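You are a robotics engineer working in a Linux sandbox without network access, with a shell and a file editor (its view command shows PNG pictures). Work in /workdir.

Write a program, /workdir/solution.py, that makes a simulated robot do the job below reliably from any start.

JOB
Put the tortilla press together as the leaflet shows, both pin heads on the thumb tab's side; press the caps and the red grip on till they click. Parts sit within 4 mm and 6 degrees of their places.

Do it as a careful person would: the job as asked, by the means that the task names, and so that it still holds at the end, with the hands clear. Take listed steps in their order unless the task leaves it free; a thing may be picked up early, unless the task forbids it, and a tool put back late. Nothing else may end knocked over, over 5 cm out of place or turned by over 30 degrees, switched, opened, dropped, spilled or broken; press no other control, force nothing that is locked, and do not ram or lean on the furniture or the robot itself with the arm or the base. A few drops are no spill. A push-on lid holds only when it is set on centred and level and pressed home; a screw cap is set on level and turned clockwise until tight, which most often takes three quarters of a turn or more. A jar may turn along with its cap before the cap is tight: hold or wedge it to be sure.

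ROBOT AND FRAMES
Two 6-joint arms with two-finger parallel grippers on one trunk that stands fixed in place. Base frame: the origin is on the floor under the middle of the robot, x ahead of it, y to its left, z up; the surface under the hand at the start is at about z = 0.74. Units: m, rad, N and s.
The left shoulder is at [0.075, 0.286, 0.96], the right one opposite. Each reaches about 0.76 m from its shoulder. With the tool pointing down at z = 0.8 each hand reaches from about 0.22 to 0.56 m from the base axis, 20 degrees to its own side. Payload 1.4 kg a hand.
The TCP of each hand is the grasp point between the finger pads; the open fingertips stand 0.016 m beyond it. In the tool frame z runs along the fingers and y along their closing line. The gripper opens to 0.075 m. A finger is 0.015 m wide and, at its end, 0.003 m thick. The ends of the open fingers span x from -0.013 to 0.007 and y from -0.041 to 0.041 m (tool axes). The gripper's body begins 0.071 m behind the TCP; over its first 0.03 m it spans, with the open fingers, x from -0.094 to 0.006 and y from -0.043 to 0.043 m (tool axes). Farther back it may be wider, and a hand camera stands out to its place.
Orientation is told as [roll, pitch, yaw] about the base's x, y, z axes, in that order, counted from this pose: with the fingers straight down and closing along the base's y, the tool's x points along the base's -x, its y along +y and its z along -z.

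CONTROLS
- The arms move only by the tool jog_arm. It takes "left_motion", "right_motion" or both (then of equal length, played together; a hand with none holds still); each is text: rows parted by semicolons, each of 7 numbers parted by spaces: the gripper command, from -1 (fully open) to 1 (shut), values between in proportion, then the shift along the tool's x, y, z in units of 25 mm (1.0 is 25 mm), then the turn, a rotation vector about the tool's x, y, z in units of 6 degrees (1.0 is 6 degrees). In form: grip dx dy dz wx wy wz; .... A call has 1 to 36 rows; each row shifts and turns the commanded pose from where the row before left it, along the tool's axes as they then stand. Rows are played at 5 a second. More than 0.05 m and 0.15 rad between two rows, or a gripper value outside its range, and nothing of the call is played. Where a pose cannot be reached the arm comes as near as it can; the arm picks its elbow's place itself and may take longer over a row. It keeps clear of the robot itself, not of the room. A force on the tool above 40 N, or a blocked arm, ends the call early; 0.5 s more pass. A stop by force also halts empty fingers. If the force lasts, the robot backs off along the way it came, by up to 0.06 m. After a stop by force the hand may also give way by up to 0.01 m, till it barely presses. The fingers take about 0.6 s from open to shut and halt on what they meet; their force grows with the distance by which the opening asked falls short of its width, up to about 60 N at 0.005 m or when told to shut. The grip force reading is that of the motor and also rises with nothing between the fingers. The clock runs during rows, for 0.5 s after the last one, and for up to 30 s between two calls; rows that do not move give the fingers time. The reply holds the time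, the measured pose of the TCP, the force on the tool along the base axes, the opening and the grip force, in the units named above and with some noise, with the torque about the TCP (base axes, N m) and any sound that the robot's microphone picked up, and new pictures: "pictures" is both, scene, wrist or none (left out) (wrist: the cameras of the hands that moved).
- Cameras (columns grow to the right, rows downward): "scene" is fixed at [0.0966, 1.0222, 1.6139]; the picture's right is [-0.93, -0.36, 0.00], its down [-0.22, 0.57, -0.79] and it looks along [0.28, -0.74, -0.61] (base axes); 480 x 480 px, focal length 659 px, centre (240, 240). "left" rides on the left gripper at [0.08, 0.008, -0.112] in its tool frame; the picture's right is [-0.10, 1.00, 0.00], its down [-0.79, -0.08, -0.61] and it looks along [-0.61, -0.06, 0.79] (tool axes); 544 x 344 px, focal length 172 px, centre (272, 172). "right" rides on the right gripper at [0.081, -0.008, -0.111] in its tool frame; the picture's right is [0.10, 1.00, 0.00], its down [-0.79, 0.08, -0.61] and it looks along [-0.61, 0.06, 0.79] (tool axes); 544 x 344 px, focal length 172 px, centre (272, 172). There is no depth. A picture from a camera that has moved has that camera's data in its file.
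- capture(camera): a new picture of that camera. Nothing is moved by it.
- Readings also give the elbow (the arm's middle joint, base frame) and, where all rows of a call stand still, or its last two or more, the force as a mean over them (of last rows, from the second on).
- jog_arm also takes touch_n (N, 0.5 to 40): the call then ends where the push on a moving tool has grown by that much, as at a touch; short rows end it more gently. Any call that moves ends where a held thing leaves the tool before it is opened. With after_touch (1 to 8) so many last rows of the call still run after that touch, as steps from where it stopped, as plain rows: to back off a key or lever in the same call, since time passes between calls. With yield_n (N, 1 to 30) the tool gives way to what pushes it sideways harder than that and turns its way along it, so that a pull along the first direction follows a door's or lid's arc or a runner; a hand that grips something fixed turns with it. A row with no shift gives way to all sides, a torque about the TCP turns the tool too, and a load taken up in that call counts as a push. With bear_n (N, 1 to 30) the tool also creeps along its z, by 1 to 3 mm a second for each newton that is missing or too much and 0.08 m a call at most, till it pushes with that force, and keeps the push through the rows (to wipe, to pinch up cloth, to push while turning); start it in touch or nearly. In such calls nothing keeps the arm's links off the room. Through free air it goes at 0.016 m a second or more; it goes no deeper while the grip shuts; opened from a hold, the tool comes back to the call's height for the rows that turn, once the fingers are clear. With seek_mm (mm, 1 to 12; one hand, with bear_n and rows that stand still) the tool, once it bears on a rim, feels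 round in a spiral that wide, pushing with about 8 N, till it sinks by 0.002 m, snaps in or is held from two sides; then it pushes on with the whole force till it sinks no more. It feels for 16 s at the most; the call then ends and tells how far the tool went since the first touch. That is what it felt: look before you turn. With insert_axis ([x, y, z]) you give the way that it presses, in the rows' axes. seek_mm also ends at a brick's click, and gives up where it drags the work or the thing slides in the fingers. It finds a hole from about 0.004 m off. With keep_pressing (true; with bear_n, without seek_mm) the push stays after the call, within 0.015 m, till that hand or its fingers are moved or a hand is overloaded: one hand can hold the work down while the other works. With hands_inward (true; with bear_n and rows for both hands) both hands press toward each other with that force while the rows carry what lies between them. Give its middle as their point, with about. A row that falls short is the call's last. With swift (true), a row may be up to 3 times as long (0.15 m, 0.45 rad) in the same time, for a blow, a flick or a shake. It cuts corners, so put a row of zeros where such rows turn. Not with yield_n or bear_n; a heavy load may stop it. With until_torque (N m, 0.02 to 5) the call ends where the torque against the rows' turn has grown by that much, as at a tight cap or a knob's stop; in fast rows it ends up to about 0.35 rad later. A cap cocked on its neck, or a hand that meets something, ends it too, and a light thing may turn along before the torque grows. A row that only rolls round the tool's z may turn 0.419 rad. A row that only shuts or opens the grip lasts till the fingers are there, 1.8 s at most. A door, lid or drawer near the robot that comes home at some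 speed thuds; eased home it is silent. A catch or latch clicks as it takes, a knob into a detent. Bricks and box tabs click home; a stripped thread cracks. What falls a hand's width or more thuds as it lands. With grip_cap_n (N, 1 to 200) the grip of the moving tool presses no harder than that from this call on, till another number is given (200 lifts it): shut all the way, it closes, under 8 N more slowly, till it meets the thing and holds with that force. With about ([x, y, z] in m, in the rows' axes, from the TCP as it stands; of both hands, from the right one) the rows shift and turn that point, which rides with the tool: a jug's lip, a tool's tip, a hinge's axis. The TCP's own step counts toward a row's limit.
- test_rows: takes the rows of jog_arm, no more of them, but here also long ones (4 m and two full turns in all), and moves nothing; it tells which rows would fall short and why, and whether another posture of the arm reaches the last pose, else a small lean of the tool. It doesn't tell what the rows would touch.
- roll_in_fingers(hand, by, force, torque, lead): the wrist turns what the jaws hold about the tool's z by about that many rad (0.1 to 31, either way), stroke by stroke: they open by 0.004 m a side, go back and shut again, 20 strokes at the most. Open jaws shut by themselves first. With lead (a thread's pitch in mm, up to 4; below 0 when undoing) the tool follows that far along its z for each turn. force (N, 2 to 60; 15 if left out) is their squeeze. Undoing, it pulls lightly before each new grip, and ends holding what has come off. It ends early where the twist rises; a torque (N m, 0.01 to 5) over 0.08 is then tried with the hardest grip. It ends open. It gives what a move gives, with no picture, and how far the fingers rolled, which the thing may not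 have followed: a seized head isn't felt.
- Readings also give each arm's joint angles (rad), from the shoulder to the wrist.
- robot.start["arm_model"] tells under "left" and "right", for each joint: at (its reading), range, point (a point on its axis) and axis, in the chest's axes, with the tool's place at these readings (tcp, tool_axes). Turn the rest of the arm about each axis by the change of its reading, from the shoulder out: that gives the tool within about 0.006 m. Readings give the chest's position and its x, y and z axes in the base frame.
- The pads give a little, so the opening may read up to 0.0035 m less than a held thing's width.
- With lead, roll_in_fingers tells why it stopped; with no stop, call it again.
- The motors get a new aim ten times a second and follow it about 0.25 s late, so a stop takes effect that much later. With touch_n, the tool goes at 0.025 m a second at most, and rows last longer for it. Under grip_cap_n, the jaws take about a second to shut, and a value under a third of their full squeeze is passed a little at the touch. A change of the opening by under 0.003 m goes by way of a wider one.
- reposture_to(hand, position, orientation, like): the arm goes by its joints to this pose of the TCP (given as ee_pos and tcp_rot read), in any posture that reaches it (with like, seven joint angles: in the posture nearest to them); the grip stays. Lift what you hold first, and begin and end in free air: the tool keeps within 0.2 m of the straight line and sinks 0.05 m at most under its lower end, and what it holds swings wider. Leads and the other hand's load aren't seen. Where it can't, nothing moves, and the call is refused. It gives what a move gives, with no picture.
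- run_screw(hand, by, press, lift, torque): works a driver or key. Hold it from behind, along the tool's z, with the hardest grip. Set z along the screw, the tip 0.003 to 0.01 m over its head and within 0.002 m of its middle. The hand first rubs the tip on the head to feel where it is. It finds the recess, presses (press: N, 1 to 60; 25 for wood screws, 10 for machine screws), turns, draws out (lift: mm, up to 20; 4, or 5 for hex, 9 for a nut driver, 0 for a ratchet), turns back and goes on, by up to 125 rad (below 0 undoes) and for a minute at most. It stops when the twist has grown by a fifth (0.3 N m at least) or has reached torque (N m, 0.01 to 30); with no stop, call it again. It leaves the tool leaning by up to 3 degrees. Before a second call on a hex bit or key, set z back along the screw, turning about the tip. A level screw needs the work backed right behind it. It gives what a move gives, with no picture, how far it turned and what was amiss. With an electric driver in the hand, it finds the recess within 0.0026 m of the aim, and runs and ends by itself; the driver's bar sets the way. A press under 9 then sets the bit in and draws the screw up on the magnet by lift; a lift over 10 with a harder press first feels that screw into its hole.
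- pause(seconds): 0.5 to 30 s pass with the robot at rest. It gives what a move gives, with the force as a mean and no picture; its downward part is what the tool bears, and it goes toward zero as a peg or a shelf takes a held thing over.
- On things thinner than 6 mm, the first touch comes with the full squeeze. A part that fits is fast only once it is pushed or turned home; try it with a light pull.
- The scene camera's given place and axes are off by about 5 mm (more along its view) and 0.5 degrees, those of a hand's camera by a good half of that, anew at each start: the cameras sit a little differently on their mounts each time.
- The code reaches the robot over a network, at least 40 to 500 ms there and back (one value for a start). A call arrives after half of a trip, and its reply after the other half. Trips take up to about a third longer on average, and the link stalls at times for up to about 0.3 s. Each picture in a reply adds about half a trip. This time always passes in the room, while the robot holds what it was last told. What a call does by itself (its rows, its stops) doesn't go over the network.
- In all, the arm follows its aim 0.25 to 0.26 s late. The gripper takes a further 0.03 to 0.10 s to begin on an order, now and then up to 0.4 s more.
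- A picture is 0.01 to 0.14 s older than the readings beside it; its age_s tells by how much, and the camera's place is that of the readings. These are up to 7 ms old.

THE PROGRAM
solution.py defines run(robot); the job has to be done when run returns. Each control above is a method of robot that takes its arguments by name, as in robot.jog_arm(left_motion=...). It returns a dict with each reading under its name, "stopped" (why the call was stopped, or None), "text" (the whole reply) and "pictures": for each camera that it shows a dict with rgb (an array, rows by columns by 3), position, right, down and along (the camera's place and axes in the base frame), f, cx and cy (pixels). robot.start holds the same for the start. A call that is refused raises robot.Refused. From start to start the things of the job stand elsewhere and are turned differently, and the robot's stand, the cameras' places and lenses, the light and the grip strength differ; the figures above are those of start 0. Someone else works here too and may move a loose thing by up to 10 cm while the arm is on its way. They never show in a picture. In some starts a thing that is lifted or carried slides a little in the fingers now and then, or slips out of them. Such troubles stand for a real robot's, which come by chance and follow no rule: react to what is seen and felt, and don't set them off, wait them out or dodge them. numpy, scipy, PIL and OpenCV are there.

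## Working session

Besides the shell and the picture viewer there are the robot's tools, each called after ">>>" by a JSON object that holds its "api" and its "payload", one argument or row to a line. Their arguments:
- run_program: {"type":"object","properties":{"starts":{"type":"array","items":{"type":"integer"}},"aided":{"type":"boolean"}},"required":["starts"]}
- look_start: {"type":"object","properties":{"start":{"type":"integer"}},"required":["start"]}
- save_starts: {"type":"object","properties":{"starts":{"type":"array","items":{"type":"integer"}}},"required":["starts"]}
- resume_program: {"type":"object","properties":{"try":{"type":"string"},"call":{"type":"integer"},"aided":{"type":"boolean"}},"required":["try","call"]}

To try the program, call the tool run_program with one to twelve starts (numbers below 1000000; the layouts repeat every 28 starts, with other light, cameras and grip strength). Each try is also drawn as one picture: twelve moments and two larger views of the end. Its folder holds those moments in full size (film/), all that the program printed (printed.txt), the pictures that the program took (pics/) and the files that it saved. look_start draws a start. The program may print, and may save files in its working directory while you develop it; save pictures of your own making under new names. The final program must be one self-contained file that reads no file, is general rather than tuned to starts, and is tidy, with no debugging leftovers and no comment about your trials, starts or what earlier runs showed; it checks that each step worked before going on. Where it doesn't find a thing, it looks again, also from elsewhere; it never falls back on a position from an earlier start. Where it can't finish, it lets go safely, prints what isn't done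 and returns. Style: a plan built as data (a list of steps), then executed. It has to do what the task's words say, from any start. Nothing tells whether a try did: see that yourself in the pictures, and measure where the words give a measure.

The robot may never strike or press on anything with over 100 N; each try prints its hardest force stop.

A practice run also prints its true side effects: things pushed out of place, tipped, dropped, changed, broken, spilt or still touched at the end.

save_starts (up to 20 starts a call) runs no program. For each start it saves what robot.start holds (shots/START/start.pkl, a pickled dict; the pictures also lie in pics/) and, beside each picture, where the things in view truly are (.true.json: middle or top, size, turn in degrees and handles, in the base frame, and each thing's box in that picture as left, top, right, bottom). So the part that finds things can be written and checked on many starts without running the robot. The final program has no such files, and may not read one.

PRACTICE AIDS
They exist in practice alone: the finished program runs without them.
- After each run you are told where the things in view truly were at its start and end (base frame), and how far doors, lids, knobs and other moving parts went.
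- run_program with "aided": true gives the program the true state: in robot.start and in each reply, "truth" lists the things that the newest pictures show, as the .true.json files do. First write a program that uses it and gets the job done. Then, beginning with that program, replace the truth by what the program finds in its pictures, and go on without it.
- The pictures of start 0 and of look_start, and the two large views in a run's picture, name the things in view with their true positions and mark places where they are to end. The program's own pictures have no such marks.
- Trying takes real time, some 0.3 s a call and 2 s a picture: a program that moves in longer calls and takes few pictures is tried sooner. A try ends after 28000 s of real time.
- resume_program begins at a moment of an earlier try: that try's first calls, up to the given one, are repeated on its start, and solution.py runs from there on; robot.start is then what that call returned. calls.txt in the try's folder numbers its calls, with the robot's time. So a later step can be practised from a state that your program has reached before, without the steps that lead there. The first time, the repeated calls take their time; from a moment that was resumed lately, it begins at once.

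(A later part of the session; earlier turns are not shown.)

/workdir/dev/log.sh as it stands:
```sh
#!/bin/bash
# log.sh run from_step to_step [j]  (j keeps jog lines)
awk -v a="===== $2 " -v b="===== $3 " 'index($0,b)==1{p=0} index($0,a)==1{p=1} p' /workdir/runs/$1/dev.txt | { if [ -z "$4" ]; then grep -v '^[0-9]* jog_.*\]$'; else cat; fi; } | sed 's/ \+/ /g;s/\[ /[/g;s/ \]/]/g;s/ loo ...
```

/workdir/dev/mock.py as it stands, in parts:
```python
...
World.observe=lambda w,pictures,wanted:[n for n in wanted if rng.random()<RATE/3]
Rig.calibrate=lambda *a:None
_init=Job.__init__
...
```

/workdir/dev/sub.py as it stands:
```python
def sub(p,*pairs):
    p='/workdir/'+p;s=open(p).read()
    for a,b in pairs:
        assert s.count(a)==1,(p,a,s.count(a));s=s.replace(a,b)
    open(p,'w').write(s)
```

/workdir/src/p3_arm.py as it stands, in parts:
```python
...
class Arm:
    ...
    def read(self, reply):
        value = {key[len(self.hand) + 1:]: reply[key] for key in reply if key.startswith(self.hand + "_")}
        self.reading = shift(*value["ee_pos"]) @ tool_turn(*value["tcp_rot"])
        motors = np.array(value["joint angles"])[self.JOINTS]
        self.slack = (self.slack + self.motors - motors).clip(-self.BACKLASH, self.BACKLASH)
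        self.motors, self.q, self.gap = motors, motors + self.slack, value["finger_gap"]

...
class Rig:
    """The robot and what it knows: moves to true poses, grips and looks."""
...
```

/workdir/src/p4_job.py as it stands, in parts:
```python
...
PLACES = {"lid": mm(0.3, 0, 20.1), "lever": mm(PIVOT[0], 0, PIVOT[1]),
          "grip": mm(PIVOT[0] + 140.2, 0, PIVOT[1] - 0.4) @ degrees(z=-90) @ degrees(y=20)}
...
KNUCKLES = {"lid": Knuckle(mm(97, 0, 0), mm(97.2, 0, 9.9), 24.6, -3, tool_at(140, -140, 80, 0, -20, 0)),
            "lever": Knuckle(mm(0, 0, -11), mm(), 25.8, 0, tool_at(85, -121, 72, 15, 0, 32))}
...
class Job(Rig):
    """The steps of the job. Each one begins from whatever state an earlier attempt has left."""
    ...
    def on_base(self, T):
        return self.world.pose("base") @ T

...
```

```bash
cd /workdir && python3 - <<'E'
exec(open('dev/sub.py').read())
sub('dev/mock.py',('''Rig.calibrate=''','''_release=Job.release
def release(j,name,T,spread,parent=None): _release(j,name,j.on_base(PLACES[name]) if name in KNUCKLES and parent else T,spread,parent)
Job.release=release
Rig.calibrate='''))
E
for a in "0" "3 0.02 1" "5 0.03 2"; do OMP_NUM_THREADS=1 timeout 500 python3 dev/mock.py $a; done; for s in 600018 2013 1012; do echo == $s;  dev/log.sh 039_start$s 3 4 | sed -n '1,400p' | grep -A1 "far pin [0-9].*~" | grep -v '^--' | sed 's/H\[.*//; s/| B.*//' | paste - - | sed 's/E base//' | cut -c1-150 | awk 'NR<=44' ; done
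```

```text
The press is put together.
591 calls 4 s
lay the lid into the low fork: the base does not show where it was
push the far pin through from the thumb tab's side: the right hand was held back on its way
press the far cap on: the base does not show where it was
press the near cap on: the near cap has slipped out of the right hand
The press is put together.
806 calls 7 s
lay the lid into the low fork: the lid has slipped out of the left hand
lay the lid into the low fork: the base does not show where it was
lay the lever into the tall fork: the lever has slipped out of the left hand
press the near cap on: the near cap has slipped out of the left hand
press the near cap on: the near cap does not show where it was
The press is put together.
857 calls 9 s
== 600018
 136 l0.9/0.0 r3.1/0.5 far pin 0.78/0.80 ~[1.5 -90.3 21.3] [1.5 0.6 0.1] 	  [-1.9 -1.6 0.7] yaw 0.1 far pin [-1.2 0.4 0.2]
 139 l0.1/0.1 r1.4/0.3 far pin 0.82/0.81 ~[2.2 -88.8 -0.5] [-0.2 -0.4 -0.5] 	  [-1.9 -1.6 0.7] yaw 0.1 far pin [-2 -0.2 0.8]
 146 l0.2/0.0 r0.9/0.2 far pin 0.83/0.80 ~[-1.6 -84.5 -1.1] [0.1 0.4 0.1] 	  [-1.9 -1.6 0.7] yaw 0.1 far pin [-1.5 0.1 1]
 152 l0.3/0.1 r0.5/0.1 far pin 0.77/0.80 ~[-1.6 -85.2 -0.7] [0 0.5 -0.1] 	  [-1.9 -1.6 0.7] yaw 0.1 far pin [-1.6 -0.6 1.3]
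 156 l0.3/0.0 r0.9/0.2 far pin 0.79/0.81 ~[-1.6 -83 -1.6] [-0.3 0.4 0] 	  [-2 -1.5 0.7] yaw 0.1 far pin [-1.7 -0.5 0.8]
 160 l0.1/0.1 r0.2/0.2 far pin 0.82/0.81 ~[-2.7 -79.8 -0.9] [0 0.5 0.1] 	  [-1.9 -1.5 0.7] yaw 0.1 far pin [-0.9 -0.2 0.2]
 164 l0.1/0.0 r0.3/0.0 far pin 0.84/0.84 ~[0.9 -78.2 0.9] [0.1 0 0] 	  [-1.9 -1.6 0.7] yaw 0.1 far pin [-1.3 -0.5 0.9]
 168 l0.2/0.0 r0.5/0.1 far pin 0.79/0.86 ~[1.6 -76.7 0.6] [0 -0.3 -0.1] 	  [-2 -1.6 0.7] yaw 0.1 far pin [-0.9 -0.2 0.7]
 172 l0.3/0.1 r0.6/0.1 far pin 0.82/0.84 ~[-2.6 -74.2 -0.6] [-0.2 0.3 0.3] 	  [-2.1 -1.7 0.7] yaw 0.1 far pin [-1.8 -0.7 0.6]
 176 l0.2/0.0 r0.7/0.1 far pin 0.84/0.83 ~[-2.4 -74.2 -1] [-0.4 0.5 -0.1] 	  [-2.1 -1.7 0.7] yaw 0.2 far pin [-0.9 -0.6 0.5]
 180 l0.1/0.0 r0.1/0.0 far pin 0.81/0.83 ~[-2.2 -74.3 -1.2] [-0.6 0.5 -0.2] 	  [-2 -1.6 0.7] yaw 0.2 far pin [-1.7 -0.6 0.3]
 184 l0.1/0.0 r0.4/0.0 far pin 0.80/0.83 ~[-2.2 -74.2 -1.4] [-0.5 0.4 0] 	  [-2 -1.6 0.7] yaw 0.2 far pin [-1.6 -0.5 0.1]
 187 l0.0/0.0 r1.0/0.1 far pin 0.82/0.88 ~[-2.1 -74.6 -1.9] [0 -0.1 1] 	  [-1.9 -1.6 0.7] yaw 0.2 far pin [-0.6 -0.9 0.2]
 191 l0.3/0.0 r0.3/0.1 far pin 0.76/0.86 ~[-2.3 -74.3 -1.5] [0 0.6 -0.1] 	  [-2.1 -1.6 0.7] yaw 0.3 far pin [-0.7 -0.4 0.6]
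 195 l0.1/0.0 r0.7/0.1 far pin 0.80/0.84 ~[-0.3 -74.2 1.4] [-0.2 0.3 -0.2] 	  [-2.2 -1.8 0.7] yaw 0.4 far pin [-1.8 -0.3 0.6]
 199 l0.1/0.0 r0.7/0.1 far pin 0.78/0.83 ~[-0.1 -73.9 1.1] [-0.1 0.2 -0.3] 	  [-2.2 -1.8 0.7] yaw 0.4 far pin [-1.6 0 0.2]
 203 l0.1/0.0 r0.6/0.2 far pin 0.79/0.83 ~[-0.3 -73.3 0.6] [-0.1 0.2 -0.2] 	  [-2.3 -1.8 0.7] yaw 0.4 far pin [-1.8 -0.4 0.7]
 207 l0.1/0.0 r0.8/0.1 far pin 0.79/0.87 ~[0.2 -71.3 0.1] [0.5 -0.7 1.1] 	  [-2.3 -1.8 0.7] yaw 0.4 far pin [-1.5 -0.4 0.8]
 211 l0.1/0.0 r0.7/0.1 far pin 0.82/0.84 ~[0.2 -70.9 -0.9] [0 0.2 0] 	  [-2.3 -1.9 0.7] yaw 0.4 far pin [-1.4 -0.1 0.2]
 215 l0.1/0.0 r0.4/0.0 far pin 0.79/0.82 ~[0.1 -63.5 -0.9] [0 -0.1 -0.5] 	  [-2.3 -1.9 0.7] yaw 0.4 far pin [-2.1 -0.7 0.2]
 219 l0.1/0.0 r0.9/0.1 far pin 0.82/0.78 ~[-0.1 -52.8 -0.6] [0.2 0 -0.2] 	  [-2.3 -1.9 0.7] yaw 0.4 far pin [-1.5 -0.1 0.3]
 223 l0.1/0.0 r0.5/0.1 far pin 0.85/0.80 ~[-0.3 -41.5 -1.1] [-0.3 -0.1 -0.1] 	  [-2.4 -1.9 0.7] yaw 0.4 far pin [-2.2 0.3 0.3]
 227 l0.0/0.0 r0.6/0.1 far pin 0.86/0.76 ~[-0.3 -39 -1.1] [-0.3 0.1 -0.2] 	  [-2.3 -1.8 0.7] yaw 0.4 far pin [-2.4 -0.2 0.3]
 231 l0.0/0.0 r0.2/0.1 far pin 0.89/0.77 ~[-0.4 -38.2 -1.2] [-0.4 0.1 -0.1] 	  [-2.3 -1.8 0.7] yaw 0.3 far pin [-2.4 -0.4 0.2]
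 235 l0.1/0.0 r0.2/0.0 far pin 0.88/0.74 ~[-0.4 -37.7 -1.2] [-0.4 0.1 -0.1] 	  [-2.4 -1.8 0.7] yaw 0.3 far pin [-2.4 0 0.2]
 239 l0.0/0.0 r0.5/0.1 far pin 0.84/0.73 ~[-0.4 -37.2 -1.2] [-0.3 0.1 0] 	  [-2.4 -1.8 0.7] yaw 0.4 far pin [-2.5 -0.5 0.2]
 241 l0.0/0.0 r0.1/0.0 far pin 0.84/0.74 ~[-0.4 -37 -1.3] [-0.4 0.1 0] 	  [-2.4 -1.9 0.7] yaw 0.4 far pin [-2.4 -0.2 0.1]
 246 l1.1/0.1 r4.5/0.7 far pin 0.74/0.70 ~[-0.1 -37.9 -0.5] [-0.1 0 0] 	  [-2.4 -0.9 0.7] yaw 0.5 far pin [-2.1 0 0.6]
 250 l0.1/0.0 r0.3/0.1 far pin 0.74/- ~[-0.1 -38 -0.6] [-0.1 0 0] 	  [-2.4 -0.9 0.7] yaw 0.4 far pin [-2.1 -0.1 0.6]
 258 l0.1/0.0 r0.7/0.1 far pin 0.79/- ~[0 -38 -0.6] [-0.1 0 -0.1] 	  [-2.4 -0.9 0.7] yaw 0.4 far pin [-2.1 -0.2 0.5]
 262 l0.1/0.0 r0.3/0.2 far pin 0.78/- ~[0 -36.6 -0.6] [-0.1 0 -0.1] 	  [-2.9 -0.4 0.8] yaw 0.2 far pin [-2.7 0.3 0.6]
 266 l0.2/0.0 r1.0/0.1 far pin 0.74/- ~[-0.1 -28.7 -0.3] [-0.1 0 0] 	  [-2.6 -0.9 0.8] yaw 0.4 far pin [-1.7 0 -0.1]
 270 l0.0/0.0 r0.4/0.2 far pin 0.68/- ~[-0.1 -22.8 -0.2] [0 0 0] 	  [-2.2 -0.6 0.8] yaw 0.1 far pin [-1.6 -0.2 0]
 274 l0.0/0.0 r0.6/0.0 far pin 0.61/- ~[0 -16.5 0] [0 0 0] 	  [-2.4 -0.9 0.8] yaw 0.4 far pin [-2 0.2 0.1]
 278 l0.0/0.0 r0.5/0.0 far pin 0.84/- ~[0 -9.5 0.1] [0.1 0 0] 	  [-2.3 -0.8 0.8] yaw 0.3 far pin [-2.1 0.2 0.1]
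 282 l0.0/0.0 r0.6/0.2 far pin 0.92/- ~[0 -4.3 0.1] [0.1 0 0] 	  [-2.5 -0.8 0.8] yaw 0.4 far pin [-2.6 0.4 0.2]
 286 l0.0/0.0 r0.3/0.1 far pin 0.90/- ~[-0.1 -0.7 -0.1] [0 0 0] 	  [-2.2 -0.8 0.8] yaw 0.3 far pin [-1.5 0 0.1]
 288 l0.0/0.0 r0.1/0.0 far pin 0.90/- ~[-0.1 -0.7 -0.1] [0 0 0] 	  [-2.4 -0.8 0.8] yaw 0.4 far pin [-1.7 0.2 0.1]
== 2013
 154 l0.8/0.4 r1.6/0.2 far pin 0.71/0.85 ~[0.2 -89.1 -0.5] [-0.5 -0.1 -0.3] 	  [17.5 -3.4 0.9] yaw 2.8 far pin [21.8 1.4 1.2]
 157 l0.3/0.1 r0.6/0.1 far pin 0.76/0.88 ~[0.3 -86.1 -0.4] [-0.4 -0.1 -0.1] 	  [17.5 -3.4 0.9] yaw 2.8 far pin [21.9 1.5 1.2]
 161 l0.3/0.2 r0.4/0.2 far pin 0.79/0.85 ~[-1.8 -82.4 -1.6] [-0.1 0.5 0.2] 	  [17.7 -3.3 0.9] yaw 2.7 far pin [21.9 1 0.8]
 165 l0.2/0.1 r0.6/0.1 far pin 0.79/0.86 ~[-0.8 -79.2 0] [0 0.3 0] 	  [17.7 -3.4 0.9] yaw 2.6 far pin [21.6 1.1 0.3]
 169 l0.1/0.1 r0.6/0.3 far pin 0.82/0.85 ~[0.6 -74.6 2.1] [0.6 -0.3 0.2] 	  [17.8 -3.4 0.9] yaw 2.6 far pin [21.1 1.5 1]
 173 l0.4/0.1 r0.9/0.1 far pin 0.79/0.82 ~[-2 -75 -2.4] [-0.8 0.2 -0.2] 	  [17.7 -3.3 0.9] yaw 2.7 far pin [21.3 1.4 0.6]
 177 l0.6/0.1 r0.5/0.0 far pin 0.81/0.83 ~[-1.5 -74.8 -1.2] [-0.4 0.5 0.1] 	  [17.7 -3.3 0.9] yaw 2.8 far pin [21.1 1.8 0.4]
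 181 l0.4/0.0 r0.2/0.1 far pin 0.80/0.87 ~[-1.8 -74.4 -1.3] [-0.5 0.7 -0.1] 	  [17.8 -3.3 0.9] yaw 2.7 far pin [21.7 1.1 0.4]
 185 l0.1/0.0 r0.4/0.0 far pin 0.81/0.86 ~[-1.9 -74.4 -1.4] [-0.6 0.6 0] 	  [17.8 -3.3 0.9] yaw 2.7 far pin [21.7 1 0.4]
 189 l0.1/0.0 r1.0/0.2 far pin 0.78/0.83 ~[-3.3 -74.6 -0.9] [0 0.2 1] 	  [17.9 -3.3 0.9] yaw 2.6 far pin [21 0.7 0.4]
 193 l0.2/0.0 r0.4/0.1 far pin 0.79/0.86 ~[-0.3 -73.4 0.1] [-0.2 0.1 -0.1] 	  [17.9 -3.3 0.9] yaw 2.6 far pin [21.2 0.9 0.5]
 197 l0.1/0.0 r1.0/0.1 far pin 0.81/0.83 ~[0.2 -69.4 -0.4] [0.3 0.2 0.2] 	  [17.9 -3.3 0.9] yaw 2.6 far pin [21 1 0.7]
 201 l0.0/0.0 r0.6/0.1 far pin 0.80/0.84 ~[0.4 -58.2 -1.4] [-0.4 0 -0.3] 	  [18 -3.3 0.9] yaw 2.6 far pin [20.7 1.2 0.2]
 205 l0.1/0.0 r0.8/0.1 far pin 0.69/0.89 ~[0.1 -48.1 -1.6] [-0.2 0.5 -0.5] 	  [18 -3.3 0.9] yaw 2.6 far pin [20.1 1.3 -0.2]
 209 l0.1/0.0 r0.5/0.2 far pin 0.78/0.87 ~[0.2 -40.7 -1.8] [-0.6 0.2 -0.4] 	  [18 -3.2 0.9] yaw 2.5 far pin [19.1 1.6 0]
 213 l0.5/0.1 r0.5/0.1 far pin 0.80/0.87 ~[0 -39.9 -1.9] [-0.7 0.2 -0.4] 	  [17.7 -3.1 0.9] yaw 2.7 far pin [19.7 1.7 0]
 216 l0.2/0.0 r1.2/0.1 far pin 0.82/0.86 ~[-0.5 -35.6 -1.7] [-0.4 -0.2 0.2] 	  [17.7 -3.2 0.9] yaw 2.7 far pin [18.7 2 -1.1]
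 221 l1.7/0.2 r3.0/0.2 far pin 0.77/0.75 ~[0 -36.7 -0.7] [0 0 -0.1] 	  [18.5 -1.6 0.8] yaw 2.3 far pin [19.6 2.7 0.4]
 225 l0.1/0.0 r0.6/0.1 far pin 0.78/- ~[0.2 -36.9 -0.6] [0.1 0 -0.2] 	  [18.5 -1.6 0.8] yaw 2.3 far pin [19.6 2.6 0.4]
 230 l0.1/0.0 r0.8/0.1 far pin 0.78/- ~[0.3 -36.9 -0.6] [0.2 0 -0.3] 	  [18.5 -1.6 0.8] yaw 2.3 far pin [19.6 2.6 0.4]
 234 l0.1/0.0 r1.4/0.1 far pin 0.70/- ~[-0.1 -32.7 -0.2] [0 0 0] 	  [18.5 -1.6 0.8] yaw 2.3 far pin [19.5 1.8 0.9]
 238 l0.0/0.0 r0.2/0.0 far pin 0.71/- ~[-0.1 -21 -0.2] [0 0 0] 	  [18.5 -1.5 0.8] yaw 2.3 far pin [19.4 2.6 -0.1]
 242 l0.1/0.0 r0.8/0.1 far pin 0.84/- ~[-0.1 -8.6 0] [0 0 0] 	  [18.4 -1.5 0.8] yaw 2.4 far pin [18.3 3.1 0]
 246 l0.0/0.0 r0.3/0.2 far pin 0.93/- ~[0 -1.4 0.1] [0.1 0 0] 	  [18.4 -1.5 0.8] yaw 2.3 far pin [18.3 2.1 0.1]
 248 l0.0/0.0 r0.1/0.0 far pin 0.93/- ~[0 -1.2 0.1] [0.1 0 0] 	  [18.4 -1.5 0.8] yaw 2.3 far pin [18.3 2.4 0.1]
== 1012
 148 l2.3/0.3 r4.7/0.6 far pin 0.64/0.84 ~[-3.2 -89.4 21.6] [1.7 0.1 -0.4] 	  [-12.3 -0.7 0.8] yaw 1.7 far pin [-10.3 2.4 2.6]
 151 l0.2/0.0 r1.1/0.2 far pin 0.67/0.78 ~[1.1 -89.4 -1.5] [0 0.2 -0.4] 	  [-12.2 -0.6 0.8] yaw 1.8 far pin [-10.8 2.6 1.8]
 156 l1.1/0.5 r1.2/0.1 far pin 0.66/0.83 ~[0 -85.7 -1.2] [-0.1 -0.1 0.1] 	  [-12.3 -0.5 0.8] yaw 1.8 far pin [-10.7 3.4 1.3]
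 160 l0.2/0.1 r0.6/0.1 far pin 0.72/0.81 ~[0.7 -84.1 -1] [-0.2 -0.2 -0.2] 	  [-12.3 -0.5 0.8] yaw 1.8 far pin [-11.3 3 1.5]
 164 l0.5/0.1 r1.1/0.1 far pin 0.71/0.80 ~[-1 -83 -0.6] [-0.5 0.3 -0.1] 	  [-12.2 -0.5 0.8] yaw 1.7 far pin [-10.9 3 1.1]
 168 l1.0/0.2 r0.4/0.2 far pin 0.66/0.78 ~[-1.2 -78.7 -2] [-0.4 -0.2 0.1] 	  [-12.4 -0.5 0.8] yaw 1.8 far pin [-11.2 3.6 0.6]
 172 l0.2/0.0 r0.3/0.1 far pin 0.71/0.81 ~[2.1 -75.7 -0.9] [-0.6 -0.1 -0.4] 	  [-12.4 -0.5 0.8] yaw 1.9 far pin [-11.4 3.7 0.9]
 176 l0.1/0.0 r0.2/0.0 far pin 0.70/0.78 ~[-1.3 -73.7 -5.7] [-1.4 0 0.1] 	  [-12.4 -0.3 0.8] yaw 1.9 far pin [-10.4 3.7 -0.3]
 180 l0.1/0.0 r0.7/0.2 far pin 0.65/0.79 ~[-1.9 -74.1 -2.1] [0.1 0.4 -0.1] 	  [-12.4 -0.3 0.8] yaw 1.9 far pin [-10 3.4 1.1]
 184 l0.1/0.0 r0.7/0.1 far pin 0.67/0.78 ~[-2.3 -73.9 -2.5] [-0.2 0.6 -0.2] 	  [-12.4 -0.3 0.8] yaw 1.9 far pin [-10.5 3.6 -0.1]
 188 l0.2/0.0 r0.6/0.1 far pin 0.71/0.81 ~[-2.5 -73.9 -0.4] [-0.1 -0.1 0.8] 	  [-12.4 -0.3 0.8] yaw 1.9 far pin [-10.9 3.6 0]
 192 l0.1/0.0 r0.5/0.1 far pin 0.66/0.78 ~[-2.1 -73.9 -1.6] [-0.6 0.3 -0.1] 	  [-12.4 -0.4 0.8] yaw 1.9 far pin [-10.3 3.5 0.2]
 196 l0.1/0.0 r0.5/0.1 far pin 0.68/0.81 ~[-1.9 -73.8 -1.3] [-0.4 0.2 -0.1] 	  [-12.4 -0.3 0.8] yaw 1.9 far pin [-11.1 3.7 0.3]
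 200 l0.3/0.0 r0.4/0.0 far pin 0.67/0.80 ~[-1.8 -73.7 -1.1] [-0.4 0.2 -0.1] 	  [-12.4 -0.3 0.8] yaw 1.9 far pin [-11 3.9 0.5]
 204 l0.1/0.0 r0.3/0.1 far pin 0.71/0.80 ~[-1.9 -73.6 -1.2] [-0.5 0.3 -0.1] 	  [-12.4 -0.2 0.8] yaw 2.0 far pin [-11.1 4.1 0.5]
 207 l0.0/0.0 r1.0/0.0 far pin 0.71/0.82 ~[-1.8 -74 -1.6] [-0.6 -0.2 0.7] 	  [-12.4 -0.3 0.8] yaw 1.9 far pin [-10.3 3.6 0.2]
 211 l0.0/0.0 r0.1/0.1 far pin 0.66/0.81 ~[-1.3 -73.8 -1.6] [1.2 0.2 0] 	  [-12.5 -0.3 0.8] yaw 1.9 far pin [-10.5 3.7 1.8]
 215 l0.1/0.0 r0.6/0.2 far pin 0.58/0.82 ~[0.2 -72.2 0.4] [-0.9 0.4 -0.4] 	  [-12.4 -0.3 0.8] yaw 1.9 far pin [-12.3 4.4 0.4]
 219 l0.1/0.0 r1.6/0.1 far pin 0.63/0.80 ~[1 -72.7 0.5] [-1.1 0.1 -0.1] 	  [-12.4 -0.5 0.8] yaw 1.9 far pin [-11.2 3.9 0.6]
 223 l0.0/0.0 r1.0/0.0 far pin 0.66/0.78 ~[1.2 -72.8 0.2] [-0.8 0.2 -0.4] 	  [-12.4 -0.4 0.8] yaw 2.0 far pin [-11.1 3.8 1.1]
 227 l0.0/0.0 r1.4/0.2 far pin 0.68/0.79 ~[-1.6 -73.6 -0.2] [0.2 -1 0.8] 	  [-12.3 -0.5 0.8] yaw 2.0 far pin [-10.8 2.9 1]
 231 l0.1/0.0 r0.3/0.1 far pin 0.70/0.78 ~[-1.2 -73.1 -0.3] [-0.4 0 -0.2] 	  [-12.3 -0.5 0.8] yaw 2.0 far pin [-11.2 3.4 0.4]
 235 l0.0/0.0 r0.6/0.2 far pin 0.70/0.78 ~[-0.8 -72.9 -0.2] [-0.6 -0.1 -0.1] 	  [-12.3 -0.5 0.8] yaw 2.0 far pin [-10.9 3.6 0.6]
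 239 l0.2/0.0 r0.2/0.1 far pin 0.70/0.79 ~[-1 -72.6 -0.5] [-0.7 0 -0.3] 	  [-12.4 -0.5 0.8] yaw 2.0 far pin [-11.2 3.9 0.3]
 243 l0.1/0.0 r1.0/0.1 far pin 0.71/0.80 ~[-0.7 -73.1 -0.5] [-0.3 -0.5 0.9] 	  [-12.3 -0.5 0.8] yaw 2.0 far pin [-10.9 3.4 0.1]
 247 l0.0/0.0 r0.4/0.1 far pin 0.72/0.76 ~[-0.5 -72.8 -0.5] [-0.5 0.5 -0.2] 	  [-12.3 -0.6 0.8] yaw 2.1 far pin [-10.4 2.7 0.2]
 251 l0.0/0.0 r0.7/0.1 far pin 0.69/0.77 ~[0 -72.8 0.1] [-0.3 0.3 -0.2] 	  [-12.3 -0.6 0.8] yaw 1.1 far pin [-10.9 2.8 0.7]
 256 l0.1/0.0 r0.2/0.1 far pin 0.68/0.77 ~[0.2 -53.5 0.1] [-0.3 0 -0.2] 	  [-12.3 -0.7 0.8] yaw 1.1 far pin [-10.5 2.9 0.7]
 260 l0.1/0.0 r1.0/0.1 far pin 0.75/0.79 ~[0 -39.9 0] [-0.1 -0.1 0.1] 	  [-12.3 -0.7 0.8] yaw 1.0 far pin [-12 3.5 0.4]
 264 l0.0/0.0 r0.7/0.2 far pin 0.73/0.80 ~[-0.1 -38 -0.3] [-0.2 0.2 -0.2] 	  [-12.3 -0.7 0.8] yaw 1.0 far pin [-11.3 3.3 0.2]
 267 l0.0/0.0 r0.9/0.1 far pin 0.72/0.82 ~[-0.5 -33.5 0.5] [0.1 -0.2 0.3] 	  [-12.4 -0.7 0.8] yaw 1.0 far pin [-11.7 3.8 0.7]
 272 l1.2/0.0 r4.1/0.5 far pin 0.67/0.66 ~[-0.2 -34.5 -0.5] [-0.1 0 0.1] 	  [-12.3 0.7 0.8] yaw 1.0 far pin [-11.4 4.2 0.9]
 278 l0.1/0.0 r0.4/0.2 far pin 0.69/- ~[-0.2 -34.6 -0.6] [-0.2 0 0.1] 	  [-12.4 0.7 0.8] yaw 1.0 far pin [-11.5 4.1 0.7]
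 282 l0.0/0.0 r0.4/0.1 far pin 0.60/- ~[-0.1 -30.5 -0.2] [-0.1 0 0] 	  [-12.3 0.8 0.8] yaw 1.0 far pin [-11.6 3.2 0.1]
 286 l0.0/0.0 r0.5/0.1 far pin 0.60/- ~[0 -21.7 0.2] [0 0 0] 	  [-12.4 0.8 0.8] yaw 1.0 far pin [-11.8 4 0.4]
 290 l0.0/0.0 r0.8/0.2 far pin 0.69/- ~[0 -11.9 -0.1] [0 0 0] 	  [-12.5 0.7 0.8] yaw 1.0 far pin [-12.3 3.8 0.1]
 294 l0.0/0.0 r0.8/0.2 far pin 0.88/- ~[0 -2.3 0.2] [0.2 0 0] 	  [-12.5 0.8 0.8] yaw 0.9 far pin [-12.5 3.4 0.4]
 298 l0.0/0.0 r0.4/0.1 far pin 0.87/- ~[0 -0.6 0.2] [0.1 0 0] 	  [-12.5 0.8 0.8] yaw 0.9 far pin [-12.6 4.1 0.3]
 300 l0.0/0.0 r0.1/0.0 far pin 0.87/- ~[0 -0.5 0.1] [0.1 0 0] 	  [-12.5 0.8 0.8] yaw 0.9 far pin [-12.6 4.2 0.3]
```

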